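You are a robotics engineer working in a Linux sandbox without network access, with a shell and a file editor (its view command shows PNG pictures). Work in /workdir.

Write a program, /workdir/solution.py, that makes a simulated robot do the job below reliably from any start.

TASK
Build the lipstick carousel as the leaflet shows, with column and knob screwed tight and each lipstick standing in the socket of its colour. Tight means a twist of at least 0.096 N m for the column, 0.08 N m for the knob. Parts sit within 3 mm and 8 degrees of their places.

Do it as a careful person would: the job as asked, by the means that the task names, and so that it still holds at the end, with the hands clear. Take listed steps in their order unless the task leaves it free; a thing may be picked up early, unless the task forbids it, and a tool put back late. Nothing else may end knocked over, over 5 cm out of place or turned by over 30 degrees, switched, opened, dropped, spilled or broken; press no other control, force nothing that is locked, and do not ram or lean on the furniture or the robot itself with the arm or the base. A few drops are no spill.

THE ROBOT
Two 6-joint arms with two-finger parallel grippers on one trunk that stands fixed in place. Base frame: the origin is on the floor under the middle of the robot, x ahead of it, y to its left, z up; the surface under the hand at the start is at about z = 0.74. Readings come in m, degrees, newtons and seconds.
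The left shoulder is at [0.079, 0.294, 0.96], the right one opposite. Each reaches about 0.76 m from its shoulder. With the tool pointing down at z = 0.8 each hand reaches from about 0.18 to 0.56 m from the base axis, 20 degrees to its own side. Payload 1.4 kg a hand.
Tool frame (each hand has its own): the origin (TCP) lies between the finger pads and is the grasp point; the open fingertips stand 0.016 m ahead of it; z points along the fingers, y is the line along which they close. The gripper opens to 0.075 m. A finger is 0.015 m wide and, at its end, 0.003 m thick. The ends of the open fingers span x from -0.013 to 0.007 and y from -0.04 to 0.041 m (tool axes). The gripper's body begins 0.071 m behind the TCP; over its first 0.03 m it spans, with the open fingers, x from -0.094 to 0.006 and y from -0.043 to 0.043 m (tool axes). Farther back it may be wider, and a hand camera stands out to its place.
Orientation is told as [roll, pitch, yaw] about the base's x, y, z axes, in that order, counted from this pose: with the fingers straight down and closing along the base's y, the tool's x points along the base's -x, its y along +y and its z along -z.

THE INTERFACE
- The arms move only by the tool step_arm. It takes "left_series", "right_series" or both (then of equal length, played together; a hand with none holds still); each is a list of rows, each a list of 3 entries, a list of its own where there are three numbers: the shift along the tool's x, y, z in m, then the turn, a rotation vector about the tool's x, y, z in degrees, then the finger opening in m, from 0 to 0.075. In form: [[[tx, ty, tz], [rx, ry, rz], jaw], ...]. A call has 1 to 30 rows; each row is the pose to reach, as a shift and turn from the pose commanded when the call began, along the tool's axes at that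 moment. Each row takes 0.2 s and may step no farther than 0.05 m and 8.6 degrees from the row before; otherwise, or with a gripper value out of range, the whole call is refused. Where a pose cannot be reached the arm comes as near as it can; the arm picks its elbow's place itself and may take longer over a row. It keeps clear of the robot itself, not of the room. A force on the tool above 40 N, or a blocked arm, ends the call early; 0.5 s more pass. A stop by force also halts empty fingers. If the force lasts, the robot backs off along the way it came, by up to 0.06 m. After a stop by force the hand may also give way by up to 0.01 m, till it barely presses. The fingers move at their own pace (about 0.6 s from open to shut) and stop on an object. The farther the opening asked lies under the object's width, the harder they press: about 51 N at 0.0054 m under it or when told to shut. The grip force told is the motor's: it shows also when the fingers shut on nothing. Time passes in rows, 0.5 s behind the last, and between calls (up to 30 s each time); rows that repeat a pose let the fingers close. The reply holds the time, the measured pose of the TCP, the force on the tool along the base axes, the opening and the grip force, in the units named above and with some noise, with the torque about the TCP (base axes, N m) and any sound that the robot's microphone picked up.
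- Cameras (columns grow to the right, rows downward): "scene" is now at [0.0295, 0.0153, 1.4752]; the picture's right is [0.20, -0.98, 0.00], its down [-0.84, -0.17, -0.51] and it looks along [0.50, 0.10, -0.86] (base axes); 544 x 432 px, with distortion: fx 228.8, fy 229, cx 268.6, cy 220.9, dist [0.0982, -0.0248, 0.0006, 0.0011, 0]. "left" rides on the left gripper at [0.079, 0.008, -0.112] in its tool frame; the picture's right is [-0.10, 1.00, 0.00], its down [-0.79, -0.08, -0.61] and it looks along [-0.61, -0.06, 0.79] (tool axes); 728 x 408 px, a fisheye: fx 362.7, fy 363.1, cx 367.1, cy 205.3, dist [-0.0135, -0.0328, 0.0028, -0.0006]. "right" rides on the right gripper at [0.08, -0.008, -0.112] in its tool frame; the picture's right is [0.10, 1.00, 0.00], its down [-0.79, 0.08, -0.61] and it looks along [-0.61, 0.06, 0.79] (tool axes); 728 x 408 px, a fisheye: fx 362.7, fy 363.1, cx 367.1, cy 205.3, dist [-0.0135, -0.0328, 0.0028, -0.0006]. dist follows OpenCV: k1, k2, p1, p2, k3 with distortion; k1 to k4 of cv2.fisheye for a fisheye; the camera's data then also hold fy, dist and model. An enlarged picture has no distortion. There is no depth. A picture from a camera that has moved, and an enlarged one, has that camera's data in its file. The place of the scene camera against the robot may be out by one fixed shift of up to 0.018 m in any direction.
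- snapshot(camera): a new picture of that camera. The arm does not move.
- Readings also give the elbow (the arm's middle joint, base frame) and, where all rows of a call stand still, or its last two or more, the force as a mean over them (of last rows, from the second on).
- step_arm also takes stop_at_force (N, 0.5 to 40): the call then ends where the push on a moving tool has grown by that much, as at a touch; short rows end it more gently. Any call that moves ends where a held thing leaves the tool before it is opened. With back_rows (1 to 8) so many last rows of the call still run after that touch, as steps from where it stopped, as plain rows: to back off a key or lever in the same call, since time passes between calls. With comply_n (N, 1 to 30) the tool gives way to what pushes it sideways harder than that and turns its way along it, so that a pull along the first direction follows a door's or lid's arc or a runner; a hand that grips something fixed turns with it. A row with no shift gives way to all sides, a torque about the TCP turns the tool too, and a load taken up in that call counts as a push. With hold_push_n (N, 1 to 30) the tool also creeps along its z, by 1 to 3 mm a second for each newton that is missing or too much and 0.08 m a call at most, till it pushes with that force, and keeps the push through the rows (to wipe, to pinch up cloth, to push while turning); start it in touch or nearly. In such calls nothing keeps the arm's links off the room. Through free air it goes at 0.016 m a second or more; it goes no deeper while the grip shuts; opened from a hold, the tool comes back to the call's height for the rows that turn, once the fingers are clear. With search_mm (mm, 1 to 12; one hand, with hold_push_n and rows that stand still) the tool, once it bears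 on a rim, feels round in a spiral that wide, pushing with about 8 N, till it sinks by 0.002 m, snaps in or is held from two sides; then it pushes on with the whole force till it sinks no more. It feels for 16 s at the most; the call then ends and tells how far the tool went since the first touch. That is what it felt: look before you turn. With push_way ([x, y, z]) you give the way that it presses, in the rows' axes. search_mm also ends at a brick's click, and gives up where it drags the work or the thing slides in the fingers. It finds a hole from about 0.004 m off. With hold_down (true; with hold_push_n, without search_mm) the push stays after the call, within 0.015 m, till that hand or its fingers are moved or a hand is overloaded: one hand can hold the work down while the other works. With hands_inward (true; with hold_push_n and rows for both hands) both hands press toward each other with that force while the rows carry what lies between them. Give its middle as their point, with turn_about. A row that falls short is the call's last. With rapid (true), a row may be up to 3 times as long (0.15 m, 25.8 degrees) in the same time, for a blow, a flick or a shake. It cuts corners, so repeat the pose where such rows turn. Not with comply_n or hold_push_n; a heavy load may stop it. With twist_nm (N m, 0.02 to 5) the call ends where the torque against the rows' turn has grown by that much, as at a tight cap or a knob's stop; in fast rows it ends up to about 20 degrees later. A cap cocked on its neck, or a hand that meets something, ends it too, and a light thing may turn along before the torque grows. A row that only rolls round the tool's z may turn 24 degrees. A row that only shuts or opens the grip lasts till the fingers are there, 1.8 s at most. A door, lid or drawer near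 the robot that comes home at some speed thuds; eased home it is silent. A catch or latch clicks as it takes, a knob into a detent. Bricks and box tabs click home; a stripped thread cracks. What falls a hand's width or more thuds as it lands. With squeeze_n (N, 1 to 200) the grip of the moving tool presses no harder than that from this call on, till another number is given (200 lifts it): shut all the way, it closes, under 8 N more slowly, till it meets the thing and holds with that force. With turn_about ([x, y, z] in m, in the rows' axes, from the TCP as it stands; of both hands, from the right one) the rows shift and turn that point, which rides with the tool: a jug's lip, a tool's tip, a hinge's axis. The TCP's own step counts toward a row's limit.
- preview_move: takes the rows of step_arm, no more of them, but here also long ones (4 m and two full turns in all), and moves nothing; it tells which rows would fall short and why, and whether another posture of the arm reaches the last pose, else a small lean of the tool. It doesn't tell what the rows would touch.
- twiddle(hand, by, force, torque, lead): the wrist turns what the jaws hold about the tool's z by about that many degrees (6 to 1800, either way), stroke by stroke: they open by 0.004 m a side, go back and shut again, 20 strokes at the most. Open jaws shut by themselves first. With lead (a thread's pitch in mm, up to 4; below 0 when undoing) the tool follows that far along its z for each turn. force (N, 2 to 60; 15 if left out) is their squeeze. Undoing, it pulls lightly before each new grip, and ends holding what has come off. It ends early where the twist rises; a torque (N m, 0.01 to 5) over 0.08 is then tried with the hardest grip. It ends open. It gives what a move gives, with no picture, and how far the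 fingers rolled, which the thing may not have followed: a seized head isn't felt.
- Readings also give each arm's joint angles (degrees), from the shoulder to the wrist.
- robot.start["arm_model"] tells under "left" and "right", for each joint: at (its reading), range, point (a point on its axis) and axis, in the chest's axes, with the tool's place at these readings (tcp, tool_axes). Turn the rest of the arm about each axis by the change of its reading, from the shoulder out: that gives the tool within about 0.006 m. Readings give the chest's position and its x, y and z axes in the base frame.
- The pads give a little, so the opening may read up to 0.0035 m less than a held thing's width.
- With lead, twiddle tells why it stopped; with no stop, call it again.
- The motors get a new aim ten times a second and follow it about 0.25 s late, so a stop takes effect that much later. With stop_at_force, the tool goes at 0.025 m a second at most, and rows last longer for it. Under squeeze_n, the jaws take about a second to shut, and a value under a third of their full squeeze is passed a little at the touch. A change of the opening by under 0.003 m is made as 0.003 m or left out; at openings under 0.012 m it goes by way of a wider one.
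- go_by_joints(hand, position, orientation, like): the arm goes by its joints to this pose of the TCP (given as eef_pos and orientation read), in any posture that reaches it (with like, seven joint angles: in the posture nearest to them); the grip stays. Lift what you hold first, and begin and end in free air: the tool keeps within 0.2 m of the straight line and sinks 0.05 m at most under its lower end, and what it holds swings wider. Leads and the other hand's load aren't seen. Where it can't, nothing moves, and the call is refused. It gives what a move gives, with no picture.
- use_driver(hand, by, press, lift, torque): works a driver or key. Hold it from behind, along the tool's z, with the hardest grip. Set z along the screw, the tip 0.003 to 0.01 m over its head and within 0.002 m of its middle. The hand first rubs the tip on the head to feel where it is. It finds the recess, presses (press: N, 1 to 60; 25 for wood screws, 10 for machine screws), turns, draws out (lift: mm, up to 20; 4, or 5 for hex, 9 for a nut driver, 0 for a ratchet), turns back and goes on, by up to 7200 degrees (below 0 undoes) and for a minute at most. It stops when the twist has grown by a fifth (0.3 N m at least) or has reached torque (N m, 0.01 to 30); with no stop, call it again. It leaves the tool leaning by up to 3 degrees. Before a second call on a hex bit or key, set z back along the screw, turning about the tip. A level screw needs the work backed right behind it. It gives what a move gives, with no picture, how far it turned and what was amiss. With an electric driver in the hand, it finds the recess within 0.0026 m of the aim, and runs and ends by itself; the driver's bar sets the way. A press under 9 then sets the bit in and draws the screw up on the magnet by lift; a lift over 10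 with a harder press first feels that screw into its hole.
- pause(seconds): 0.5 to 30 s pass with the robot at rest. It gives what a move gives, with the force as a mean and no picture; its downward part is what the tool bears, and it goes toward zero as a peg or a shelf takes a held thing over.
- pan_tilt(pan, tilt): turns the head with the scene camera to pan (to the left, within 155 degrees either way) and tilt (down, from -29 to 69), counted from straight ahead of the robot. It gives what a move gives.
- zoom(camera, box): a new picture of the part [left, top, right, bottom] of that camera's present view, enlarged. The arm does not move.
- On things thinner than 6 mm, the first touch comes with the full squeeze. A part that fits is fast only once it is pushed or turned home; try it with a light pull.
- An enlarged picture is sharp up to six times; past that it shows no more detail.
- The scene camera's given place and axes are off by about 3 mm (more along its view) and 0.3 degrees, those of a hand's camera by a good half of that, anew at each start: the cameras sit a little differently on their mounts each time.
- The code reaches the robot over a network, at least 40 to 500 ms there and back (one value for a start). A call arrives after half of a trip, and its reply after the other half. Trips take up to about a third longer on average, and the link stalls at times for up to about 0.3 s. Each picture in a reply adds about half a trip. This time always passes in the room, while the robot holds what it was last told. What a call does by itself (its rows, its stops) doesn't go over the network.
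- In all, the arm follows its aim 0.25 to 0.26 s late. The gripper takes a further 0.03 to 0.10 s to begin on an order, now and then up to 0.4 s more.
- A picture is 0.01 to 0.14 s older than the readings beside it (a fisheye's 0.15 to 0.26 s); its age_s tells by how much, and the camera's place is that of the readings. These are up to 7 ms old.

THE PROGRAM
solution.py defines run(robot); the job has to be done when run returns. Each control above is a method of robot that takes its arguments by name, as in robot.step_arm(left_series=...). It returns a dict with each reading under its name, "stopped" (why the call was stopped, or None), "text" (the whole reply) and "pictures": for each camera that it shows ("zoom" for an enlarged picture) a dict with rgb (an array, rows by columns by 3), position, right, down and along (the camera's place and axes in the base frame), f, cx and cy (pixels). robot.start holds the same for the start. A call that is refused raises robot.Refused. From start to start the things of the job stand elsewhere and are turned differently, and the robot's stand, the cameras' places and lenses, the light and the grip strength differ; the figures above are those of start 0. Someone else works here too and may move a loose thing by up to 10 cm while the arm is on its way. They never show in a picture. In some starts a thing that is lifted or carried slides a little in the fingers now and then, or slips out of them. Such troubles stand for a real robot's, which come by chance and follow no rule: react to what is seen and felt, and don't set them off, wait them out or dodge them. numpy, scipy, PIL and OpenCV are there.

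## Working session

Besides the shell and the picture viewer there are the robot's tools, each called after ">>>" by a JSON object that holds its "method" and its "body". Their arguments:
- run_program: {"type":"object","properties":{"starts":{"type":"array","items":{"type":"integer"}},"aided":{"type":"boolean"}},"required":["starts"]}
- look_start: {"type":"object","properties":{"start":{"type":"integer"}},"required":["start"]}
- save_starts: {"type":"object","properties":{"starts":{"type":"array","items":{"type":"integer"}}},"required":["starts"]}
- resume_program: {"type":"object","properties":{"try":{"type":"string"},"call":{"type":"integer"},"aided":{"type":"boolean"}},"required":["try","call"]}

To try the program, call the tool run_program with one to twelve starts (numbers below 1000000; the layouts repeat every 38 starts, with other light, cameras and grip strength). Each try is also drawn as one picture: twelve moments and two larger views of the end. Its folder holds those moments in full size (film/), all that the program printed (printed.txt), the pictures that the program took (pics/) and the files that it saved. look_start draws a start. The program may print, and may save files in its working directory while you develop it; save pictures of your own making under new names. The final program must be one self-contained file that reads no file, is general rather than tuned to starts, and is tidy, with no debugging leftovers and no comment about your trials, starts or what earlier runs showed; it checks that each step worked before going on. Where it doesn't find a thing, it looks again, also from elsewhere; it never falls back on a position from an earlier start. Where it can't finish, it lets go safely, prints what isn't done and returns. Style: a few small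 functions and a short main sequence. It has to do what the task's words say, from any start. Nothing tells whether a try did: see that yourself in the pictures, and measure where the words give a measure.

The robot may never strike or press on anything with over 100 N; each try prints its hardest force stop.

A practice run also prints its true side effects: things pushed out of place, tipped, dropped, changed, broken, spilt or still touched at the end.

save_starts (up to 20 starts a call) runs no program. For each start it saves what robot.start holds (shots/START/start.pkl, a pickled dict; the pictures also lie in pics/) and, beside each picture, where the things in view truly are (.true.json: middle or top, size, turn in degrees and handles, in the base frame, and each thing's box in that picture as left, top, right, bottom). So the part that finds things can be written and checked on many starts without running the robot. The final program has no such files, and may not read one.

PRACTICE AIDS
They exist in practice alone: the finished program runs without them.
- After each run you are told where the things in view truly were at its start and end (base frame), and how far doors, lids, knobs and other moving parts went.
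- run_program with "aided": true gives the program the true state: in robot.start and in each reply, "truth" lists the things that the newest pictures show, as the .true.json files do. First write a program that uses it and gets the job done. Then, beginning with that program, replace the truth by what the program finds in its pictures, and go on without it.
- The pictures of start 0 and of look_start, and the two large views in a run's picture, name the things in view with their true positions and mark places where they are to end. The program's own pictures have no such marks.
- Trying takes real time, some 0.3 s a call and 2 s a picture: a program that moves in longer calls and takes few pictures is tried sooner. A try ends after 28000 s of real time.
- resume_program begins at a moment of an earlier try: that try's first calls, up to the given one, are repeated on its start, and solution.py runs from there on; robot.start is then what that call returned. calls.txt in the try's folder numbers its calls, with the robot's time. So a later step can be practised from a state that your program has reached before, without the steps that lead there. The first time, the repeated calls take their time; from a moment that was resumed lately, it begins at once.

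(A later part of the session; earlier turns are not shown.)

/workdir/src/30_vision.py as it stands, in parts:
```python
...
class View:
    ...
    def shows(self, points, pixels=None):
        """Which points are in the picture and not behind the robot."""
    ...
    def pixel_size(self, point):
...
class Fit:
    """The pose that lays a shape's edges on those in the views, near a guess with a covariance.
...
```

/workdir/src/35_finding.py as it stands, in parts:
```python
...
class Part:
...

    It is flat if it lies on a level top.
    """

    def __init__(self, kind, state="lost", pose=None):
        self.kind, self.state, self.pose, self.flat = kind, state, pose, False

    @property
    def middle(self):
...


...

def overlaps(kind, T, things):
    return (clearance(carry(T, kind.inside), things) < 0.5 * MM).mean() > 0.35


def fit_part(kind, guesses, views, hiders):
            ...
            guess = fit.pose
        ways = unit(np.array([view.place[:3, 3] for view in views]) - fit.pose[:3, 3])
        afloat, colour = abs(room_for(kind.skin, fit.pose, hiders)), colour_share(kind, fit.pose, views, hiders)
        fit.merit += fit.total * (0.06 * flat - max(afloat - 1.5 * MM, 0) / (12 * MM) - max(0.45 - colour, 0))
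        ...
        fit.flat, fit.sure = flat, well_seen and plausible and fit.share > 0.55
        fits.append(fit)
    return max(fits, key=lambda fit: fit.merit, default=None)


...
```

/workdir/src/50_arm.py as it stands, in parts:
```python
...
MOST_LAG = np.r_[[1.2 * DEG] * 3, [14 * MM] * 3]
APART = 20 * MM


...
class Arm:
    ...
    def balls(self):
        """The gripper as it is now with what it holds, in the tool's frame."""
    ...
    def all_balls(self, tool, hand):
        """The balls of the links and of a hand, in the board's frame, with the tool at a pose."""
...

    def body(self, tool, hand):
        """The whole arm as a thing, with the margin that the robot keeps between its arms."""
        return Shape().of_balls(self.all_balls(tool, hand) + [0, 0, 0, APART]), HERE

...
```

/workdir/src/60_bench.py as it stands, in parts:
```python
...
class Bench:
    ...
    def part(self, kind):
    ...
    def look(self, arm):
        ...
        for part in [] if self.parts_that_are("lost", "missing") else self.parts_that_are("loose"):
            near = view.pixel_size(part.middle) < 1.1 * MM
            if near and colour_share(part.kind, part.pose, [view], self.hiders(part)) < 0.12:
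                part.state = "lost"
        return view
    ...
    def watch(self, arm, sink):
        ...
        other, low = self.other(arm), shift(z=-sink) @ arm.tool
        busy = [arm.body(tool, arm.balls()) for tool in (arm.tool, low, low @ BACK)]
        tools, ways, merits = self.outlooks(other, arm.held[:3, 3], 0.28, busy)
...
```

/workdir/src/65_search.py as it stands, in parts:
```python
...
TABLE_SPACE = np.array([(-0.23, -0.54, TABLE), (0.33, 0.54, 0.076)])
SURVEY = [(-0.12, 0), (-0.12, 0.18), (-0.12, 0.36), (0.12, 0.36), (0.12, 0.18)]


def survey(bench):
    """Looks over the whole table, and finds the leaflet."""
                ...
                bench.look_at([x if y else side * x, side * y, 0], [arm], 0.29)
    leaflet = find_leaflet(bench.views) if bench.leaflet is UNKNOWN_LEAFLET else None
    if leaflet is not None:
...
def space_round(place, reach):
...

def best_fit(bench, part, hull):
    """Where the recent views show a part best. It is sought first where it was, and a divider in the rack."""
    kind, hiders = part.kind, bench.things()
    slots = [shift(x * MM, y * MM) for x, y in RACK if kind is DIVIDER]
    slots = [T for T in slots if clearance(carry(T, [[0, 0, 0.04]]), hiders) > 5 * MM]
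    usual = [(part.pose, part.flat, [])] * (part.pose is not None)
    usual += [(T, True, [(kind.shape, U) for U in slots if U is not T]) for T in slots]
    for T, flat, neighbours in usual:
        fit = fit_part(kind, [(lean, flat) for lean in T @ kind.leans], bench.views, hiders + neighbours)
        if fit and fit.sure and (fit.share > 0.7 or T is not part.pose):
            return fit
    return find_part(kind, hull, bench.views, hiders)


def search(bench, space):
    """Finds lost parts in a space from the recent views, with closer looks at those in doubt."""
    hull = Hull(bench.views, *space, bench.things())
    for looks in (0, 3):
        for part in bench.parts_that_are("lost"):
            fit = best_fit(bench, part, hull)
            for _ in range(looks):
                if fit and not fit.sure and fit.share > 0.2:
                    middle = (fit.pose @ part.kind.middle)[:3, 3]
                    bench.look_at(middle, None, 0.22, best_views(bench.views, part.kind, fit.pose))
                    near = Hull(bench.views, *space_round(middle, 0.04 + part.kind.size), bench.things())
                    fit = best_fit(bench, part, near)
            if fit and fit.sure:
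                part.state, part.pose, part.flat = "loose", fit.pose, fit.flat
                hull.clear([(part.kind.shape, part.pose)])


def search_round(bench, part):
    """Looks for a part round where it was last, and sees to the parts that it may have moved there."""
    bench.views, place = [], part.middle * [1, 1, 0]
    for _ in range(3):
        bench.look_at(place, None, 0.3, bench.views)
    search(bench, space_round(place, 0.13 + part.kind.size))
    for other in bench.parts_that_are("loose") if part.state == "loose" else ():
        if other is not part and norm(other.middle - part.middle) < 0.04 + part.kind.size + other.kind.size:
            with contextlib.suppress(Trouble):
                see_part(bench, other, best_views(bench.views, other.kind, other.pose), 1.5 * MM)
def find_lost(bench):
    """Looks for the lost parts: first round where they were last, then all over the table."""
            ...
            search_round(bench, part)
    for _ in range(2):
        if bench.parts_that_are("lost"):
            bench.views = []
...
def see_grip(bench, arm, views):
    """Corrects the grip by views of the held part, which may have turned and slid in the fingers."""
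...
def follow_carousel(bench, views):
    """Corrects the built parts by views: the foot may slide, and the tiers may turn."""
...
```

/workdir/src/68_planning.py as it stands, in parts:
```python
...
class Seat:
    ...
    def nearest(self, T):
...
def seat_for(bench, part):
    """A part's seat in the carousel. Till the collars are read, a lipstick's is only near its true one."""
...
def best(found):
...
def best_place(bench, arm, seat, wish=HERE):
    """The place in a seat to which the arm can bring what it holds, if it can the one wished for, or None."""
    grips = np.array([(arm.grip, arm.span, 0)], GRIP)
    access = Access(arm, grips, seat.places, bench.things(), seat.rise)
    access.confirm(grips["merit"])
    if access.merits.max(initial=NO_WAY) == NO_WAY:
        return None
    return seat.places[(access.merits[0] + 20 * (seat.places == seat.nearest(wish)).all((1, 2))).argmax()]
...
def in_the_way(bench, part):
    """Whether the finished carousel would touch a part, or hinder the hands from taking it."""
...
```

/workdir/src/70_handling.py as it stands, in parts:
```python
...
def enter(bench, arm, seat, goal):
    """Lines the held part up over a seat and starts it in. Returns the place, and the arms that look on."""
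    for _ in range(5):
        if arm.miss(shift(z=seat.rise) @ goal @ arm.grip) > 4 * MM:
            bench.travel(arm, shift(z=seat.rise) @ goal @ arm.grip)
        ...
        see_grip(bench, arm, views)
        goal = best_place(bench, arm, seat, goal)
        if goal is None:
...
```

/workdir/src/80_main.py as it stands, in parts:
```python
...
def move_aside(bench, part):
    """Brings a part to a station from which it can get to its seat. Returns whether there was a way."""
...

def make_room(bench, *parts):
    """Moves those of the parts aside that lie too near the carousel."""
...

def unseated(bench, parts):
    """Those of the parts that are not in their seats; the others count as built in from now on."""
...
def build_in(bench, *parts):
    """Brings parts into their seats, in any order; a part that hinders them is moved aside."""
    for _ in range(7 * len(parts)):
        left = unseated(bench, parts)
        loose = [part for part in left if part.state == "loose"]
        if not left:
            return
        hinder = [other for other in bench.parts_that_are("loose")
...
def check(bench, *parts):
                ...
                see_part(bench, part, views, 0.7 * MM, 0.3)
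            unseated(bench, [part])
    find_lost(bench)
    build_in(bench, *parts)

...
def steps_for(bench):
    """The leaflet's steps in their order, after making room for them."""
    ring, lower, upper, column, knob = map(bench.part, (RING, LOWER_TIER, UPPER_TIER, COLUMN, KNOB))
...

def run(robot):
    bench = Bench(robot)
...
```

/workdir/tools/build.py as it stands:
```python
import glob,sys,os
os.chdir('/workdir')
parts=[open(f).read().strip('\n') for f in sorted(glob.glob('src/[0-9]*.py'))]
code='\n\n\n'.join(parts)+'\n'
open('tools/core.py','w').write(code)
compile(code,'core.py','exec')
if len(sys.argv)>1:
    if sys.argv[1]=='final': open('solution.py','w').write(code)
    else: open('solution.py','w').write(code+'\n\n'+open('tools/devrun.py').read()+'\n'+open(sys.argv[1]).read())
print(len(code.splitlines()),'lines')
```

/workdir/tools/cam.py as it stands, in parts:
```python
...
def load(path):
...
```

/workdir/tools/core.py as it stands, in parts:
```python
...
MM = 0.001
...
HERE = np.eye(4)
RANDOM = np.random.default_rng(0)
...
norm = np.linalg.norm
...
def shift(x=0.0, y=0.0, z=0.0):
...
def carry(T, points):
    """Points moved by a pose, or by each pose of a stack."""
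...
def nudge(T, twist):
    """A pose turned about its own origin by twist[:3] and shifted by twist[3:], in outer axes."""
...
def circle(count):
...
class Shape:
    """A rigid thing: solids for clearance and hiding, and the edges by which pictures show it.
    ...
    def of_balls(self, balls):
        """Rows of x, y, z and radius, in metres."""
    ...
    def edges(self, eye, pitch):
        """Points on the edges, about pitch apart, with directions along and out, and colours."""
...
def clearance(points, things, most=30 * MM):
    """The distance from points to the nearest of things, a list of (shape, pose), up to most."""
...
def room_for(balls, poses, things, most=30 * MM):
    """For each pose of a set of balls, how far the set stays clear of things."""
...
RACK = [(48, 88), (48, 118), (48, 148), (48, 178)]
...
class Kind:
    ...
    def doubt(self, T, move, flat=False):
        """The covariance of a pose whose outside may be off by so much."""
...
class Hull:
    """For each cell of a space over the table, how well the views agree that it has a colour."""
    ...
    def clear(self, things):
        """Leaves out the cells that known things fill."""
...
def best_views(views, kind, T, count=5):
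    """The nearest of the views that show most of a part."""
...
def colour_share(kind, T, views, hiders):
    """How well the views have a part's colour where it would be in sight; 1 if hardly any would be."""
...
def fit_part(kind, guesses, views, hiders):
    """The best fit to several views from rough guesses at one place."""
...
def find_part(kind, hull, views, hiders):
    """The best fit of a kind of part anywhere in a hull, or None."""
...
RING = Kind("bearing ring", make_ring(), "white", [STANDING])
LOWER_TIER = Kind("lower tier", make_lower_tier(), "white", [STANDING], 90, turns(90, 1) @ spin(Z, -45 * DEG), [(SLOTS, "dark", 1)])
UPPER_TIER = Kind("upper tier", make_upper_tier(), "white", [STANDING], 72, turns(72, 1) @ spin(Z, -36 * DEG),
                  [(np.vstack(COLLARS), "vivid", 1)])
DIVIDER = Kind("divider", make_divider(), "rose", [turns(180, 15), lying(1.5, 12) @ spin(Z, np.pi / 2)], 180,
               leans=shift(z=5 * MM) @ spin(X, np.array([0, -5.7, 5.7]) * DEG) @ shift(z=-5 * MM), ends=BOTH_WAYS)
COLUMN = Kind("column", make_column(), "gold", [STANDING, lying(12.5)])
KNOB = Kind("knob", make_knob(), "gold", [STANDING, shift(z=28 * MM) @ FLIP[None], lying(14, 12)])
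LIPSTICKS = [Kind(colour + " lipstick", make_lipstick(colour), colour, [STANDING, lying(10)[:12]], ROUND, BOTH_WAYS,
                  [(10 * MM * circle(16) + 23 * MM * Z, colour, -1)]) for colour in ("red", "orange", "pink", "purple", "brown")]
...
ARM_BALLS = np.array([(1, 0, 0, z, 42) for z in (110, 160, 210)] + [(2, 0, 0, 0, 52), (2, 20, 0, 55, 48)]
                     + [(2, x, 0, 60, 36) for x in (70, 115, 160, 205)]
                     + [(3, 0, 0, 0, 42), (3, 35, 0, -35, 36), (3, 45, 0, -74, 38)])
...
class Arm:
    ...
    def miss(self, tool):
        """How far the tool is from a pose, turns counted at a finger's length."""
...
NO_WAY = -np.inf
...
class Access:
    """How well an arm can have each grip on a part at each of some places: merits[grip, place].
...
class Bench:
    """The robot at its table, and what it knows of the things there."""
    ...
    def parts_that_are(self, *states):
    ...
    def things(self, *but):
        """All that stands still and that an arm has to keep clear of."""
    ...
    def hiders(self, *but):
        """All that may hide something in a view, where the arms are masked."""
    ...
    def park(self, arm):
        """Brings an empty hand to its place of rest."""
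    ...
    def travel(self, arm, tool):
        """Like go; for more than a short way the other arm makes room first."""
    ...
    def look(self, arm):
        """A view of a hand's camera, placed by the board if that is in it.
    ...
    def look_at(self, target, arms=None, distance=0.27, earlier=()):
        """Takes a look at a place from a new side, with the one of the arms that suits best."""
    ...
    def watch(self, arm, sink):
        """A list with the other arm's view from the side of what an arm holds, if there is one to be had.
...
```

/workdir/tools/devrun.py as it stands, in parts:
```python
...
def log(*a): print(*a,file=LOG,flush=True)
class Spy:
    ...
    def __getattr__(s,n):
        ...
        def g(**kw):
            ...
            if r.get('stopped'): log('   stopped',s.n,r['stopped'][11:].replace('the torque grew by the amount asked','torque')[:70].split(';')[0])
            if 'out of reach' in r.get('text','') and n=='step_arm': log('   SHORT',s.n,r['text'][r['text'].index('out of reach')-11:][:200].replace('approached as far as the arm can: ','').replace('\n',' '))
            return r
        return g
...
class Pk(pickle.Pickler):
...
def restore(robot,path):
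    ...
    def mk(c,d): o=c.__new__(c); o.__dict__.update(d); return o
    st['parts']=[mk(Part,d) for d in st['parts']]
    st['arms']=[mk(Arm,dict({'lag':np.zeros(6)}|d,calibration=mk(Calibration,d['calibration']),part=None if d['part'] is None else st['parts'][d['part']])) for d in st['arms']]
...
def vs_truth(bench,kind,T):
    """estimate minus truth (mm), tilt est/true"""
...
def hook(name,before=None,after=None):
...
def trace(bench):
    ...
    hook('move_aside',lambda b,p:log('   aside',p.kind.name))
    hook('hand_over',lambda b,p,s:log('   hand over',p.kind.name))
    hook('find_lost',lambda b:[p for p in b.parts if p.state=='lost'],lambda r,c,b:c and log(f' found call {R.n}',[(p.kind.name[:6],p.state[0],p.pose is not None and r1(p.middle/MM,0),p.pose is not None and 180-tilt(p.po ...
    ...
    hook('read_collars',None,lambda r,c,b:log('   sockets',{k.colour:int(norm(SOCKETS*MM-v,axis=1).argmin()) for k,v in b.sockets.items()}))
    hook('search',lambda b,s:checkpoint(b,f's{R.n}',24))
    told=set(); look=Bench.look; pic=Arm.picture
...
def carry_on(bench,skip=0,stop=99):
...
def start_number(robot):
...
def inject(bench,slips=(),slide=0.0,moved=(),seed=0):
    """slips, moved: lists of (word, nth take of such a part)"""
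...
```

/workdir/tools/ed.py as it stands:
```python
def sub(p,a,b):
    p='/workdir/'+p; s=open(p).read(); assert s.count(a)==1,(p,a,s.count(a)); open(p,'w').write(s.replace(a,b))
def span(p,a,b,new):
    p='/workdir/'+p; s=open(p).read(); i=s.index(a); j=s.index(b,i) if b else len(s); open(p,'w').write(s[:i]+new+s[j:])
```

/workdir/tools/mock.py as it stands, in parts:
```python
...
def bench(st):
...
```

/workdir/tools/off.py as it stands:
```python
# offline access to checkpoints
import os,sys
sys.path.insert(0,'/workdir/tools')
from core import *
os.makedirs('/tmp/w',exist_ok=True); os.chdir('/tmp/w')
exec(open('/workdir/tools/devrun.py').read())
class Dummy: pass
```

```bash
cd /workdir; export PYTHONPATH=$PYTHONPATH:/workdir/tools OMP_NUM_THREADS=1
cat > tools/t_verify.py <<'E'
from off import *
import glob,time
rows=[]; rng=np.random.default_rng(0)
for run in sys.argv[2:]:
  for f in sorted(glob.glob(f'/workdir/runs/{run}/cp_v*.pkl'),key=lambda f:int(f.split('cp_v')[1][:-4]))[::2]:
    b=restore(Dummy(),f)
    for v in b.views:
      for p in b.parts_that_are('loose'):
        if v.pixel_size(p.middle)>1.1*MM or v.shows(carry(p.pose,p.kind.inside)).mean()<.3: continue
        e=vs_truth(b,p.kind,p.pose); e=norm(e[0]) if e else -1
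        H=b.hiders(p)
        for fake in (0,1):
            T=p.pose if not fake else nudge(p.pose,np.r_[0,0,0,rng.uniform(.02,.06)*circle(36)[rng.integers(36)]])
            t=time.process_time(); fit=Fit(p.kind.shape,T,p.kind.doubt(T,1.5*MM,p.flat),[v],H,3*MM,slop=.3*MM); t=time.process_time()-t
            rows.append((run,f.split('/')[-1],p.kind.name,fake,e,fit.share,fit.total,colour_share(p.kind,T,[v],H),v.pixel_size(p.middle)/MM,v.located,t))
pickle.dump(rows,open(sys.argv[1],'wb'))
E
python tools/t_verify.py /tmp/v1.pkl 033_start6 035_start4 035_start8 & python tools/t_verify.py /tmp/v2.pkl 033_start7 035_start5; wait
python - <<'E'
import pickle,numpy as np
R=pickle.load(open('/tmp/v1.pkl','rb'))+pickle.load(open('/tmp/v2.pkl','rb'))
print(len(R),np.mean([r[-1] for r in R]))
for k in sorted({r[2] for r in R}):
    for fake in (0,1):
        A=np.array([r[5:8] for r in R if r[2]==k and r[3]==fake and (fake or r[4]<4) and r[6]>=30])
        if len(A): print(f'{k:16}',fake,len(A),'share',np.percentile(A[:,0],[0,2,10,50,90,100]).round(2),'col',np.percentile(A[:,2],[0,2,10,50,90]).round(2))
for r in R:
    if not r[3] and r[6]>=30 and (r[4]>4 or r[5]<.25): print([round(x,2) if isinstance(x,float) else x for x in map(lambda x: x.item() if hasattr(x,'item') else x,r)])
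E
```

```text
1044 0.018608747330459762
bearing ring     0 20 share [0.48 0.49 0.52 0.88 1.   1.  ] col [0.6  0.66 0.77 0.91 0.98]
bearing ring     1 19 share [0.06 0.06 0.07 0.15 0.3  0.36] col [0.06 0.07 0.1  0.45 0.97]
brown lipstick   0 44 share [0.53 0.65 0.7  0.83 0.89 0.94] col [0.47 0.48 0.55 0.77 0.84]
brown lipstick   1 38 share [0.   0.   0.   0.12 0.33 0.39] col [0.   0.   0.01 0.03 0.69]
column           0 32 share [0.61 0.61 0.7  0.83 0.91 0.97] col [0.45 0.51 0.7  0.85 0.92]
column           1 28 share [0.   0.   0.03 0.22 0.38 0.58] col [0.   0.01 0.03 0.26 0.63]
divider          0 126 share [0.33 0.48 0.75 0.91 0.98 1.  ] col [0.18 0.31 0.48 0.85 0.99]
divider          1 120 share [0.   0.04 0.14 0.33 0.56 0.74] col [0.   0.   0.   0.14 1.  ]
knob             0 37 share [0.71 0.73 0.76 0.83 0.92 0.95] col [0.5  0.57 0.65 0.74 0.89]
knob             1 31 share [0.   0.02 0.05 0.2  0.38 0.42] col [0.   0.   0.   0.07 0.45]
lower tier       0 5 share [0.91 0.91 0.91 0.92 0.93 0.93] col [0.86 0.86 0.86 0.88 0.93]
lower tier       1 10 share [0.1  0.11 0.13 0.17 0.21 0.21] col [0.51 0.55 0.67 0.84 0.91]
orange lipstick  0 43 share [0.66 0.68 0.73 0.85 0.94 0.96] col [0.57 0.6  0.68 0.78 0.9 ]
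orange lipstick  1 33 share [0.   0.   0.   0.14 0.34 0.6 ] col [0.   0.   0.01 0.04 0.79]
pink lipstick    0 27 share [0.67 0.68 0.69 0.89 0.95 0.99] col [0.53 0.54 0.63 0.75 0.82]
pink lipstick    1 26 share [0.   0.   0.   0.09 0.23 0.47] col [0.  0.  0.  0.  0.4]
purple lipstick  0 55 share [0.56 0.59 0.69 0.87 0.96 0.98] col [0.28 0.37 0.6  0.77 0.89]
purple lipstick  1 46 share [0.   0.   0.   0.08 0.35 0.48] col [0.   0.   0.   0.   0.68]
red lipstick     0 45 share [0.53 0.57 0.73 0.86 0.91 0.95] col [0.46 0.48 0.58 0.73 0.82]
red lipstick     1 39 share [0.   0.   0.   0.09 0.27 0.38] col [0.   0.   0.   0.   0.49]
upper tier       0 12 share [0.49 0.53 0.67 0.87 0.93 0.95] col [0.35 0.39 0.53 0.68 0.79]
upper tier       1 12 share [0.08 0.09 0.1  0.12 0.16 0.26] col [0.3  0.3  0.31 0.48 0.61]
['035_start4', 'cp_v254.pkl', 'divider', 0, 7.93, 0.77, 86, 0.83, 0.72, True, 0.02]
['035_start4', 'cp_v254.pkl', 'divider', 0, 7.93, 0.55, 64, 0.74, 0.79, True, 0.02]
['035_start4', 'cp_v254.pkl', 'divider', 0, 7.93, 0.82, 84, 0.97, 0.74, True, 0.02]
['035_start4', 'cp_v269.pkl', 'divider', 0, 7.93, 0.51, 47, 0.74, 0.62, True, 0.02]
['035_start4', 'cp_v290.pkl', 'divider', 0, 7.93, 0.67, 92, 0.76, 0.62, True, 0.02]
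['035_start4', 'cp_v351.pkl', 'divider', 0, 7.93, 0.64, 80, 0.69, 0.4, True, 0.02]
['035_start8', 'cp_v141.pkl', 'red lipstick', 0, 17.46, 0.47, 100, 0.69, 0.52, True, 0.02]
['035_start8', 'cp_v141.pkl', 'red lipstick', 0, 17.46, 0.37, 63, 0.57, 0.73, True, 0.02]
['035_start8', 'cp_v141.pkl', 'lower tier', 0, 53.59, 0.12, 399, 0.79, 0.77, True, 0.04]
['035_start8', 'cp_v162.pkl', 'red lipstick', 0, 17.27, 0.44, 105, 0.52, 0.48, True, 0.02]
['035_start8', 'cp_v162.pkl', 'lower tier', 0, 53.59, 0.15, 484, 0.83, 0.76, True, 0.05]
['035_start8', 'cp_v422.pkl', 'red lipstick', 0, 16.74, 0.42, 43, 0.21, 0.75, True, 0.02]
['035_start8', 'cp_v422.pkl', 'lower tier', 0, 53.59, 0.18, 214, 0.87, 1.01, True, 0.02]
['035_start8', 'cp_v430.pkl', 'lower tier', 0, 53.59, 0.16, 406, 0.71, 0.54, True, 0.04]
['033_start7', 'cp_v92.pkl', 'lower tier', 0, 59.16, 0.19, 578, 0.64, 0.55, False, 0.06]
['035_start5', 'cp_v419.pkl', 'column', 0, 5.16, 0.71, 68, 0.82, 0.52, True, 0.02]
['035_start5', 'cp_v907.pkl', 'purple lipstick', 0, 5.39, 0.58, 72, 0.84, 0.57, True, 0.02]
```

```bash
cd /workdir; export PYTHONPATH=$PYTHONPATH:/workdir/tools OMP_NUM_THREADS=1; cp -r src src_035
python - <<'E'
from ed import *
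# --- room between the arms
sub('src/50_arm.py','APART = 20 * MM\n','')
sub('src/50_arm.py','''        return Shape().of_balls(self.all_balls(tool, hand) + [0, 0, 0, APART]), HERE''',
'''        balls = self.all_balls(tool, hand)
        balls[:, 3] += np.where(np.arange(len(balls)) < len(ARM_BALLS), links, 20 * MM)
        return Shape().of_balls(balls), HERE''')
sub('src/50_arm.py','def body(self, tool, hand):','def body(self, tool, hand, links=20 * MM):')
sub('src/60_bench.py','busy = [arm.body(tool, arm.balls()) for tool','busy = [arm.body(tool, arm.balls(), 60 * MM) for tool')
# --- parts checked by their edges in every look
sub('src/60_bench.py','''            near = view.pixel_size(part.middle) < 1.1 * MM
            if near and colour_share(part.kind, part.pose, [view], self.hiders(part)) < 0.12:
''','''            if view.pixel_size(part.middle) < 1.1 * MM and is_gone(part, view, self.hiders(part)):
''')
sub('src/35_finding.py','''def overlaps(kind''','''def is_gone(part, view, hiders):
    """Whether a view that should show a part plainly lacks its colour or its edges."""
    kind, T = part.kind, part.pose
    if colour_share(kind, T, [view], hiders) < 0.12:
        return True
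    fit = Fit(kind.shape, T, kind.doubt(T, 1.5 * MM, part.flat), [view], hiders, 3 * MM, slop=0.3 * MM)
    return view.located and fit.total > 50 and fit.share < 0.28


def overlaps(kind''')
span('src/35_finding.py','        afloat, colour = abs(room_for','        fits.append(fit)','''        afloat = 0 if flat and fit.share > 0.75 else abs(room_for(kind.skin, fit.pose, hiders))
        fit.flat, fit.colour = flat, colour_share(kind, fit.pose, views, hiders)
        fit.merit += fit.total * (0.06 * flat - max(afloat - 1.5 * MM, 0) / (12 * MM) - max(0.45 - fit.colour, 0))
        well_seen = cdist(ways, ways).max() > 0.4 and (len(views) > 3 or flat and fit.share > 0.7)
        fit.likely = well_seen and fit.share > 0.42 and fit.colour > 0.25 and not overlaps(kind, fit.pose, hiders)
        fit.sure = fit.likely and afloat < 2.5 * MM and fit.colour > 0.38 and fit.share > 0.55
''')
sub('src/35_finding.py','''    It is flat if it lies on a level top.
''','''    It is flat if it lies on a level top, and new if it has only just been found there.
''')
sub('src/35_finding.py','self.kind, self.state, self.pose, self.flat = kind, state, pose, False','self.kind, self.state, self.pose, self.flat, self.new = kind, state, pose, False, False')
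E
grep -n "def span" -A12 tools/ed.py; grep -n "fit.sure = " -B8 -A4 src/35_finding.py
```

```text
3:def span(p,a,b,new):
4-    p='/workdir/'+p; s=open(p).read(); i=s.index(a); j=s.index(b,i) if b else len(s); open(p,'w').write(s[:i]+new+s[j:])
156-            fit = Fit(kind.shape, guess, kind.doubt(guess, 4 * MM, flat), views, hiders, reach, slop=0.35 * MM)
157-            guess = fit.pose
158-        ways = unit(np.array([view.place[:3, 3] for view in views]) - fit.pose[:3, 3])
159-        afloat = 0 if flat and fit.share > 0.75 else abs(room_for(kind.skin, fit.pose, hiders))
160-        fit.flat, fit.colour = flat, colour_share(kind, fit.pose, views, hiders)
161-        fit.merit += fit.total * (0.06 * flat - max(afloat - 1.5 * MM, 0) / (12 * MM) - max(0.45 - fit.colour, 0))
162-        well_seen = cdist(ways, ways).max() > 0.4 and (len(views) > 3 or flat and fit.share > 0.7)
163-        fit.likely = well_seen and fit.share > 0.42 and fit.colour > 0.25 and not overlaps(kind, fit.pose, hiders)
164:        fit.sure = fit.likely and afloat < 2.5 * MM and fit.colour > 0.38 and fit.share > 0.55
165-        fits.append(fit)
166-    return max(fits, key=lambda fit: fit.merit, default=None)
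167-
168-
```

```bash
cd /workdir; export PYTHONPATH=$PYTHONPATH:/workdir/tools OMP_NUM_THREADS=1
python - <<'E'
from ed import *
f='src/65_search.py'
span(f,'def survey(bench):','    leaflet = find_leaflet','''def survey(bench, scatter):
    """Looks over the whole table, and finds the leaflet."""
    bench.views = []
    for arm, side in zip(bench.arms[::-1], (-1, 1)):
        for x, y in SURVEY + RANDOM.uniform(-scatter, scatter, SURVEY.shape):
            with contextlib.suppress(Trouble):
                bench.look_at([x if abs(y) > 0.1 else side * x, side * y, 0], [arm], 0.29 + scatter / 2)
''')
sub(f,'SURVEY = [(-0.12, 0), (-0.12, 0.18), (-0.12, 0.36), (0.12, 0.36), (0.12, 0.18)]','SURVEY = np.array([(-0.12, 0), (-0.12, 0.18), (-0.12, 0.36), (0.12, 0.36), (0.12, 0.18)])')
span(f,'def best_fit(bench','def search_round','''def best_fit(bench, part, hull):
    """Where the recent views show a part best. It is sought first where it was, in its seat and in the rack."""
    kind, hiders = part.kind, bench.things()
    slots = [shift(x * MM, y * MM) for x, y in RACK if kind is DIVIDER]
    slots = [T for T in slots if clearance(carry(T, [[0, 0, 0.04]]), hiders) > 5 * MM]
    usual = [(T, True, [(kind.shape, U) for U in slots if U is not T], 0) for T in slots]
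    if part.pose is not None:
        seat = seat_for(bench, part).nearest(part.pose)
        usual[:0] = [(T, flat, [], 0.7) for T, flat in ((part.pose, part.flat), (seat, False))
                     if norm((T - part.pose)[:2, 3]) < 50 * MM]
    for T, flat, neighbours, least in usual:
        fit = fit_part(kind, [(lean, flat) for lean in T @ kind.leans], bench.views, hiders + neighbours)
        if fit and fit.sure and fit.share > least:
            return fit
    return find_part(kind, hull, bench.views, hiders)


def search(bench, space, bold=False):
    """Finds lost parts in a space from the recent views, with closer looks at those in doubt.

    A bold search in the end makes do with a likely place.
    """
    hull = Hull(bench.views, *space, bench.things())
    for looks in (0, 3):
        for part in bench.parts_that_are("lost"):
            fit = best_fit(bench, part, hull)
            for _ in range(looks):
                if fit and not fit.sure and (fit.share > 0.2 or fit.colour > 0.5):
                    middle = (fit.pose @ part.kind.middle)[:3, 3]
                    bench.look_at(middle, None, 0.22, best_views(bench.views, part.kind, fit.pose))
                    near = Hull(bench.views, *space_round(middle, 0.04 + part.kind.size), bench.things())
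                    fit = best_fit(bench, part, near)
            if fit and (fit.sure or fit.likely and bold and looks):
                for other in bench.parts_that_are("loose"):
                    if room_for(part.kind.skin, fit.pose, [(other.kind.shape, other.pose)]) < -3 * MM:
                        other.state = "lost"
                part.state, part.pose, part.flat, part.new = "loose", fit.pose, fit.flat, True
                hull.clear([(part.kind.shape, part.pose)])


''')
span(f,'    for _ in range(2):\n        if bench.parts_that_are("lost"):','    for part in bench.parts_that_are("lost"):\n        part.state = "missing"','''    for bold in (False, True):
        if bench.parts_that_are("lost"):
            survey(bench, bold * 50 * MM)
            search(bench, TABLE_SPACE, bold)
''')
f='src/68_planning.py'
sub(f,'''    access = Access(arm, grips, seat.places, bench.things(), seat.rise)
    access.confirm''','''    access = Access(arm, grips, seat.places, bench.things(), seat.rise)
    loose = [(part.kind.shape, part.pose) for part in bench.parts_that_are("loose")]
    access.merits[0, room_for(arm.part.kind.skin, seat.places, loose) < 0] = NO_WAY
    access.confirm''')
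f='src/70_handling.py'
span(f,'    for _ in range(5):\n        if arm.miss(shift(z=seat.rise)','        goal = best_place(bench, arm, seat, goal)','''    for attempt in range(6):
        if attempt % 2:
            bench.park(bench.other(arm))
        if arm.miss(shift(z=seat.rise) @ goal @ arm.grip) > 4 * MM:
            bench.travel(arm, shift(z=seat.rise) @ goal @ arm.grip)
        views = (bench.watch(arm, seat.rise) if seat.depth and attempt % 2 == 0 else []) + [bench.look(arm)]
        follow_carousel(bench, views)
        see_grip(bench, arm, views)
        find_lost(bench)
''')
f='src/80_main.py'
span(f,'def make_room(','def unseated','''def make_room(bench, parts):
    """Moves newly found parts aside, other than these, that would be in the carousel's way."""
    for part in bench.parts:
        if part.new and part.state == "loose" and part not in parts and part.kind not in (RING, LOWER_TIER, DIVIDER):
            if in_the_way(bench, part):
                move_aside(bench, part)
            part.new = False


''')
sub(f,'''    for _ in range(7 * len(parts)):
        left = unseated(bench, parts)
''','''    for _ in range(7 * len(parts)):
        find_lost(bench)
        make_room(bench, parts)
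        left = unseated(bench, parts)
''')
sub(f,'''            unseated(bench, [part])
    find_lost(bench)
''','''            unseated(bench, [part])
''')
span(f,'''    """The leaflet's steps in their order''','def run(','''    """The leaflet's steps in their order."""
    ring, lower, upper, column, knob = map(bench.part, (RING, LOWER_TIER, UPPER_TIER, COLUMN, KNOB))
    dividers, lipsticks = bench.parts[:4], list(map(bench.part, LIPSTICKS))
    return [(build_in, ring), (build_in, lower), (build_in, *dividers), (check, *dividers),
            (build_in, column), (screw, column), (build_in, upper), (build_in, knob), (screw, knob),
            (read_collars,), (build_in, *lipsticks), (check, *lipsticks)]


''')
sub('tools/devrun.py',"hook('search',lambda b,s:","hook('search',lambda b,s,*x:")
sub('tools/devrun.py',"st['parts']=[mk(Part,d) for d in st['parts']]","st['parts']=[mk(Part,{'new':False}|d) for d in st['parts']]")
sub('tools/devrun.py',"if 'out of reach' in r.get('text','') and n=='step_arm': log('   SHORT',s.n,r['text'][r['text'].index('out of reach')-11:][:200].replace('approached as far as the arm can: ','').replace('\\n',' '))",
"if 'out of reach' in r.get('text','') and n=='step_arm': log('   SHORT',s.n,r['text'][r['text'].index('hand out of reach')-6:][:170].replace('hand out of reach, approached as far as the arm can: ','').split('\\n')[0])")
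E
python tools/build.py; sed -n 1,60p src/80_main.py | head -5; grep -n "find_lost" src/*
```

```text
2312 lines
# ---------------------------------------------------------------- the job

def bring(bench, part, move, seat=None):
    """Carries out a move to a seat, or else to a station. Returns whether there was a move."""
    if move:
src/65_search.py:75:def find_lost(bench):
src/70_handling.py:116:        find_lost(bench)
src/80_main.py:62:        find_lost(bench)
src/80_main.py:106:            find_lost(bench)
```

```bash
cd /workdir; export PYTHONPATH=$PYTHONPATH:/workdir/tools OMP_NUM_THREADS=1
python - <<'E'
from ed import *
sub('src/70_handling.py','''        find_lost(bench)
        goal = best_place''','''        if bench.parts_that_are("lost"):
            find_lost(bench)
            bench.park(bench.other(arm))
            continue
        goal = best_place''')
E
python tools/build.py; grep -n -B4 -A8 "stopped" runs/028_start7/log.txt | cut -c1-220 | head -60
```

```text
2315 lines
10-   part [-0.1,-0.0,-0.0,0.4,-0.1,-1.0] 0.67/200  ([0.5, -0.1, -1.1], 0.1, 0)
11-## 9 build_in lower tier call 77 t 190
12- take lower tier left call 77 merit -2.0 w 28 at [-7.0,-3.0,27.0] tilts 49 49 from [-1.0,343.0,0.0] to [0.0,-0.0,24.0] 0
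13-   part [0.0,-0.0,-0.1,-0.1,-0.5,0.0] 0.83/100  ([-0.4, -1.4, -0.1], 0.0, 0)
14:   stopped 87 row 16 (left hand): the held thing left the tool
15: !! put call 87: the left arm was stopped in row 16 (left hand): the held thing left the tool; the commanded pose is now the measured one
16-   let go [0.0,0.0,0.0,0.0,0.0,0.0] [-0.2 -0.7  0.1]
17-   TRUTH call 94 lower tier at [-4.0,143.0,55.0] t34 off 145
18-   TRUTH call 94 divider at [83.0,178.0,30.0] t0 off 35
19-   TRUTH call 94 divider at [59.0,146.0,30.0] t4 off 10
20-   TRUTH call 94 divider at [53.0,88.0,30.0] t0 off 5
21- !! call 97 gone: divider ([-5.5, -0.2, -0.1], 0.0, 0)
22- !! call 97 gone: divider ([-0.6, 0.4, -0.2], 0.1, 0)
23- !! call 97 gone: divider ([-10.0, 2.0, -0.3], 0.0, 4)
```

```bash
cd /workdir; cat > tools/xinj.py <<'E'
PLAN={8:dict(),9:dict(slips=[('lipstick',6)]),10:dict(),11:dict(slips=[('lipstick',6)])}
def run(robot):
    n=start_number(robot); b=Bench(Spy(robot)); log('start',n,PLAN.get(n)); inject(b,seed=n or 0,**PLAN.get(n,{})); carry_on(b)
E
python tools/build.py tools/xinj.py
```

```text
2315 lines
```

>>> {"method": "run_program", "body": {"starts": [8,9,10,11], "aided": true}}

```text
start 8: the program ran to its end; ended at 1489 s after 702 calls; force stops 0; side effects: none; picture: runs/036_start8/film.png
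truly, at the start (base frame, m): bearing ring middle [0.358, 0.233, 0.756], turned -114.0 degrees; lower tier middle [0.411, 0.403, 0.767], turned -64.0 degrees; divider middle [0.428, 0.268, 0.782], turned 0.0 degrees; divider middle [0.428, 0.238, 0.782], turned 0.0 degrees; divider middle [0.428, 0.208, 0.782], turned 0.0 degrees; divider middle [0.428, 0.178, 0.782], turned 0.0 degrees; upper tier middle [0.374, -0.258, 0.764], turned -161.0 degrees; lipstick middle [0.518, 0.058, 0.75], turned 88.0 degrees; lipstick middle [0.364, 0.001, 0.788], turned -167.0 degrees; lipstick middle [0.256, -0.187, 0.776], turned 115.0 degrees; lipstick middle [0.52, -0.078, 0.75], turned 88.0 degrees; lipstick middle [0.422, -0.074, 0.788], turned 164.0 degrees; column middle [0.469, 0.13, 0.764], turned -43.0 degrees; knob middle [0.348, -0.087, 0.766], turned -100.0 degrees; carousel foot middle [0.38, 0.09, 0.785], turned -90.0 degrees; carousel board middle [0.38, 0.09, 0.752], turned -90.0 degrees
truly, at the end (base frame, m): lower tier middle [0.38, 0.091, 0.791], turned -162.0 degrees; divider middle [0.366, 0.134, 0.811], turned -72.0 degrees; divider middle [0.423, 0.105, 0.811], turned 18.0 degrees; divider middle [0.394, 0.047, 0.811], turned -72.0 degrees; divider middle [0.337, 0.076, 0.811], turned 19.0 degrees; upper tier middle [0.38, 0.091, 0.87], turned 166.0 degrees; lipstick middle [0.39, 0.132, 0.899], turned 17.0 degrees; lipstick middle [0.344, 0.113, 0.899], turned 172.0 degrees; lipstick middle [0.348, 0.064, 0.899], turned 65.0 degrees; lipstick middle [0.395, 0.052, 0.899], turned 93.0 degrees; lipstick middle [0.421, 0.094, 0.899], turned 169.0 degrees; column middle [0.38, 0.09, 0.851], turned 98.0 degrees; knob middle [0.38, 0.09, 0.897], turned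 11.0 degrees; carousel foot middle [0.38, 0.09, 0.785], turned -91.0 degrees; carousel board middle [0.38, 0.09, 0.752], turned -90.0 degrees
truly, parts that move: bathroom door turns from 0 (shut) to 100 (open) degrees: 0 at the start, 0 to 0 on the way, 0 at the end
done OK foot [0.0,0.0]

start 9: the program ran to its end; ended at 1544 s after 691 calls; force stops 0; side effects: none; picture: runs/036_start9/film.png
truly, at the start (base frame, m): bearing ring middle [0.418, 0.208, 0.756], turned -90.0 degrees; lower tier middle [0.437, 0.416, 0.767], turned 48.0 degrees; divider middle [0.528, 0.268, 0.782], turned 0.0 degrees; divider middle [0.528, 0.238, 0.782], turned 0.0 degrees; divider middle [0.528, 0.208, 0.782], turned 0.0 degrees; divider middle [0.528, 0.178, 0.782], turned 0.0 degrees; upper tier middle [0.388, -0.215, 0.764], turned -72.0 degrees; lipstick middle [0.473, -0.108, 0.788], turned -69.0 degrees; lipstick middle [0.567, -0.037, 0.788], turned -99.0 degrees; lipstick middle [0.604, -0.185, 0.776], turned 132.0 degrees; lipstick middle [0.623, 0.083, 0.75], turned -87.0 degrees; lipstick middle [0.319, -0.088, 0.75], turned -89.0 degrees; column middle [0.468, 0.255, 0.764], turned -152.0 degrees; knob middle [0.337, 0.015, 0.754], turned -90.0 degrees; carousel foot middle [0.48, 0.09, 0.785], turned -90.0 degrees; carousel board middle [0.48, 0.09, 0.752], turned -90.0 degrees
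truly, at the end (base frame, m): lower tier middle [0.48, 0.089, 0.791], turned -49.0 degrees; divider middle [0.514, 0.12, 0.811], turned 41.0 degrees; divider middle [0.51, 0.055, 0.811], turned -48.0 degrees; divider middle [0.445, 0.06, 0.811], turned 41.0 degrees; divider middle [0.449, 0.124, 0.811], turned -49.0 degrees; upper tier middle [0.48, 0.089, 0.87], turned -114.0 degrees; lipstick middle [0.441, 0.107, 0.899], turned 0.0 degrees; lipstick middle [0.451, 0.058, 0.899], turned -105.0 degrees; lipstick middle [0.501, 0.052, 0.899], turned 145.0 degrees; lipstick middle [0.623, 0.083, 0.75], turned -87.0 degrees; lipstick middle [0.485, 0.132, 0.899], turned -10.0 degrees; column middle [0.48, 0.09, 0.851], turned -160.0 degrees; knob middle [0.48, 0.09, 0.897], turned 146.0 degrees; carousel foot middle [0.48, 0.09, 0.785], turned -91.0 degrees; carousel board middle [0.48, 0.09, 0.752], turned -90.0 degrees
trouble 10 the purple lipstick is out of reach

start 10: the program ran to its end; ended at 1654 s after 701 calls; force stops 0; side effects: none; picture: runs/036_start10/film.png
truly, at the start (base frame, m): bearing ring middle [0.368, 0.258, 0.756], turned -90.0 degrees; lower tier middle [0.436, 0.461, 0.767], turned 48.0 degrees; divider middle [0.478, 0.318, 0.782], turned 0.0 degrees; divider middle [0.478, 0.288, 0.782], turned 0.0 degrees; divider middle [0.478, 0.258, 0.782], turned 0.0 degrees; divider middle [0.478, 0.228, 0.782], turned 0.0 degrees; upper tier middle [0.484, -0.207, 0.764], turned 110.0 degrees; lipstick middle [0.384, 0.009, 0.788], turned 39.0 degrees; lipstick middle [0.452, 0.053, 0.788], turned 116.0 degrees; lipstick middle [0.279, -0.156, 0.75], turned 91.0 degrees; lipstick middle [0.434, 0.006, 0.788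], turned 45.0 degrees; lipstick middle [0.491, -0.046, 0.788], turned -63.0 degrees; column middle [0.619, -0.063, 0.752], turned -16.0 degrees; knob middle [0.285, -0.027, 0.754], turned -122.0 degrees; carousel foot middle [0.43, 0.14, 0.785], turned -90.0 degrees; carousel board middle [0.43, 0.14, 0.752], turned -90.0 degrees
truly, at the end (base frame, m): lower tier middle [0.43, 0.141, 0.791], turned -160.0 degrees; divider middle [0.473, 0.157, 0.811], turned 20.0 degrees; divider middle [0.445, 0.098, 0.811], turned -70.0 degrees; divider middle [0.414, 0.185, 0.811], turned -70.0 degrees; divider middle [0.387, 0.126, 0.811], turned 20.0 degrees; upper tier middle [0.429, 0.141, 0.87], turned 91.0 degrees; lipstick middle [0.471, 0.141, 0.899], turned 14.0 degrees; lipstick middle [0.442, 0.18, 0.899], turned -152.0 degrees; lipstick middle [0.395, 0.165, 0.899], turned -63.0 degrees; lipstick middle [0.396, 0.115, 0.899], turned 16.0 degrees; lipstick middle [0.443, 0.1, 0.899], turned -16.0 degrees; column middle [0.43, 0.141, 0.851], turned -71.0 degrees; knob middle [0.43, 0.141, 0.897], turned 33.0 degrees; carousel foot middle [0.43, 0.141, 0.785], turned -91.0 degrees; carousel board middle [0.43, 0.14, 0.752], turned -90.0 degrees
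done OK foot [0.0,1.0]

start 11: the program ran to its end; ended at 2078 s after 966 calls; force stops 0; side effects: none; picture: runs/036_start11/film.png
truly, at the start (base frame, m): bearing ring middle [0.468, 0.208, 0.756], turned -90.0 degrees; lower tier middle [0.509, 0.423, 0.767], turned -37.0 degrees; divider middle [0.578, 0.268, 0.782], turned 0.0 degrees; divider middle [0.578, 0.238, 0.782], turned 0.0 degrees; divider middle [0.578, 0.208, 0.782], turned 0.0 degrees; divider middle [0.578, 0.178, 0.782], turned 0.0 degrees; upper tier middle [0.574, -0.257, 0.764], turned 91.0 degrees; lipstick middle [0.377, -0.107, 0.75], turned -90.0 degrees; lipstick middle [0.498, -0.102, 0.788], turned -139.0 degrees; lipstick middle [0.388, -0.177, 0.75], turned 90.0 degrees; lipstick middle [0.488, -0.04, 0.788], turned -126.0 degrees; lipstick middle [0.575, -0.098, 0.788], turned 16.0 degrees; column middle [0.629, 0.17, 0.764], turned -134.0 degrees; knob middle [0.629, 0.087, 0.766], turned 27.0 degrees; bathroom door middle [0.05, 0.769, 0.999], turned to 0.0 degrees (shut 0.0, open 100.0); carousel foot middle [0.53, 0.09, 0.785], turned -90.0 degrees
truly, at the end (base frame, m): lower tier middle [0.533, 0.097, 0.791], turned 149.0 degrees; divider middle [0.507, 0.059, 0.811], turned -121.0 degrees; divider middle [0.57, 0.071, 0.811], turned -31.0 degrees; divider middle [0.558, 0.135, 0.811], turned -121.0 degrees; divider middle [0.494, 0.122, 0.811], turned -31.0 degrees; upper tier middle [0.533, 0.096, 0.87], turned 44.0 degrees; lipstick middle [0.562, 0.066, 0.899], turned 55.0 degrees; lipstick middle [0.571, 0.114, 0.899], turned -124.0 degrees; lipstick middle [0.527, 0.137, 0.899], turned 172.0 degrees; lipstick middle [0.492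, 0.103, 0.899], turned -123.0 degrees; lipstick middle [0.514, 0.059, 0.899], turned 38.0 degrees; column middle [0.533, 0.097, 0.851], turned 54.0 degrees; knob middle [0.533, 0.097, 0.897], turned -21.0 degrees; carousel foot middle [0.533, 0.097, 0.785], turned -119.0 degrees; carousel board middle [0.53, 0.09, 0.752], turned -90.0 degrees
truly, parts that move: bathroom door turns from 0 (shut) to 100 (open) degrees: 0 at the start, 0 to 0 on the way, 0 at the end
done ['divider [-26.0,-38.0,59.0] t6', 'divider [37.0,-26.0,59.0] t6', 'divider [25.0,38.0,59.0] t6', 'divider [-39.0,25.0,59.0] t6'] foot [3.0,7.0]
```

```bash
cd /workdir; cat > tools/sum.py <<'E'
# compact anomalies of runs: sum.py prefix...
import sys,glob,re,ast
for pre in sys.argv[1:]:
  for d in sorted(glob.glob(f'/workdir/runs/{pre}*')):
    try: L=open(d+'/log.txt').read().splitlines()
    except OSError: continue
    print('==',d.split('/')[-1],L[-1][:40] if L else '', '|', sum(l.startswith(' take') for l in L),'takes',sum('SHORT' in l for l in L),'short', open(d+'/printed.txt').read().strip()[-50:])
    step=''; shown=None; seen={}
    for l in L:
        if l.startswith('##'): step=' '.join(l.split()[1:-2]); continue
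        odd=l.startswith(' !!') or 'TRUTH' in l or 'INJECT' in l or 'SHORT' in l or 'no way' in l or 'enter False' in l or 'pinch' in l or (l.startswith('   dabs') and l.split()[1].count(',')>2) or 'Error' in l or 'aside' in l or 'hand over' in l or ('stopped' in l and 'torque' not in l) or (l.startswith(' found') and len(l)<400)
        m=re.search(r'(grip|part) .*? ([\d.]+)(/\d+)? \w+ \((\[.*\]), ([\d.]+), (\d+)\)',l)
        if m:
            e=ast.literal_eval(m[4]); odd|=max(map(abs,e))>2.9 or abs(float(m[5])-int(m[6]))%180>4.5 and abs(abs(float(m[5])-int(m[6]))-180)>4.5 or (float(m[2])<.45 and int((m[3] or '/99')[1:])>20)
        if 'carousel False' in l and not re.search(r'/\d\d? ',l): odd=True
        if 'twists' in l and not l.endswith('squeeze 40'): odd=True
        key=(step,re.sub(r'[-\d.,]+','',l)[:25]); seen[key]=seen.get(key,0)+odd
        if odd and seen[key]<=4:
            if shown!=step: print(' #',step); shown=step
            print(re.sub(r'\.0\b','',l.replace(', ',','))[:170])
E
python tools/sum.py 036
```

```text
== 036_start10 ## DONE 700 1647.4 | 18 takes 0 short done OK foot [0.0,1.0]
 # 0 build_in bearing ring call 16
   aside orange lipstick
 # 4 build_in column call 265
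 !! call 269 gone: brown lipstick ([0,0.1,0.5],0.1,0)
 !! take call 269: things have moved
 found call 280 [('brown ','l','[61,-186,37]',0,1)]
   dabs [2.6,4.7,4.8,3.4,3.3,8.4] [-0.1,-1.4,2.6]
 # 7 build_in knob call 402
   TRUTH call 406 divider at [-43,-18,59] t6 off 5
   grip 415 [-2,-0.4,-0.8,0.8,-1.3,-9.3] 0.79/66 l ([-0.1,-0.9,-9],88,90)
== 036_start11 ## DONE 965 2071.2 | 19 takes 0 short 6', 'divider [-39.0,25.0,59.0] t6'] foot [3.0,7.0]
 # 0 build_in bearing ring call 15
   aside knob
   pinch 45.4
 !! put call 118: the bearing ring does not go in
   pinch 45.4
 !! put call 143: the bearing ring does not go in
 # 2 build_in divider call 218
   dabs [2.3,0.7,4.7,1.9,1.8,5.8] [-0,1.2,0]
   dabs [1.2,1,4.7,1,3.8,4.9,0.9,2.1,2.2] [0,0,0]
   enter False [-0.1,-10.5,0.2,4.5,-0.4,12.3] [-3,1,-0]
   enter False [0.2,-0.4,-0,0.7,0.1,6.7] [-3,2,0]
 # 4 build_in column call 424
 !! build_in call 424: the column is not to be found
 found call 456 [('column','l','[96,80,13]',90,1)]
 !! call 477 gone: column ([-3.2,57.5,0.5],90,90)
   TRUTH call 477 column at [-162,108,0] t90 off 58
 !! see_part call 477: the column is not where it should be
 found call 489 [('column','l','[-162,108,1]',90,1)]
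   TRUTH call 500 column at [0,-3,136] t1 off 5
 # 8 screw knob call 660
 !! screw call 661: there is no clear way for the left arm
   TRUTH call 793 bearing ring at [3,6,20] t0 off 8
   TRUTH call 793 lower tier at [3,7,39] t0 off 8
   TRUTH call 793 divider at [-23,-31,59] t6 off 25
   TRUTH call 793 divider at [40,-19,59] t6 off 18
   TRUTH call 793 divider at [28,45,59] t6 off 28
   TRUTH call 793 divider at [-36,32,59] t6 off 33
   TRUTH call 793 upper tier at [3,7,118] t0 off 8
   TRUTH call 793 column at [3,7,99] t0 off 8
   TRUTH call 793 knob at [3,7,145] t0 off 8
 # 10 build_in red lipstick call 799
   dabs [4,1.7,4,4,2.1,5.5] [0.6,1.1,0]
== 036_start8 ## DONE 700 1479.2 | 18 takes 1 short done OK foot [0.0,0.0]
 # 0 build_in bearing ring call 16
   aside red lipstick
   aside orange lipstick
   aside column
 # 8 screw knob call 443
   SHORT 514 
== 036_start9  !! build_in call 689: the purple lipsti | 15 takes 0 short trouble 10 the purple lipstick is out of reach
 # 0 build_in bearing ring call 15
   aside purple lipstick
 # 5 screw column call 278
   twists [0.16,0.21] squeeze 45
 # 7 build_in knob call 381
   dabs [1.2,1.2,1.3,1.2,2.7] [-1.5,-0.4,1.2]
 # 10 build_in red lipstick call 539
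   dabs [2.1,2,2,6.7] [-0.6,1.9,0]
   no way for purple lipstick
   TRUTH call 647 lipstick at [-61,270,35] t75 off 7
   no way for purple lipstick
   no way for purple lipstick
 !! build_in call 689: the purple lipstick is out of reach
   no way for purple lipstick
 !! build_in call 689: the purple lipstick is out of reach
 !! build_in call 689: the purple lipstick is out of reach
 !! build_in call 689: the purple lipstick is out of reach
```

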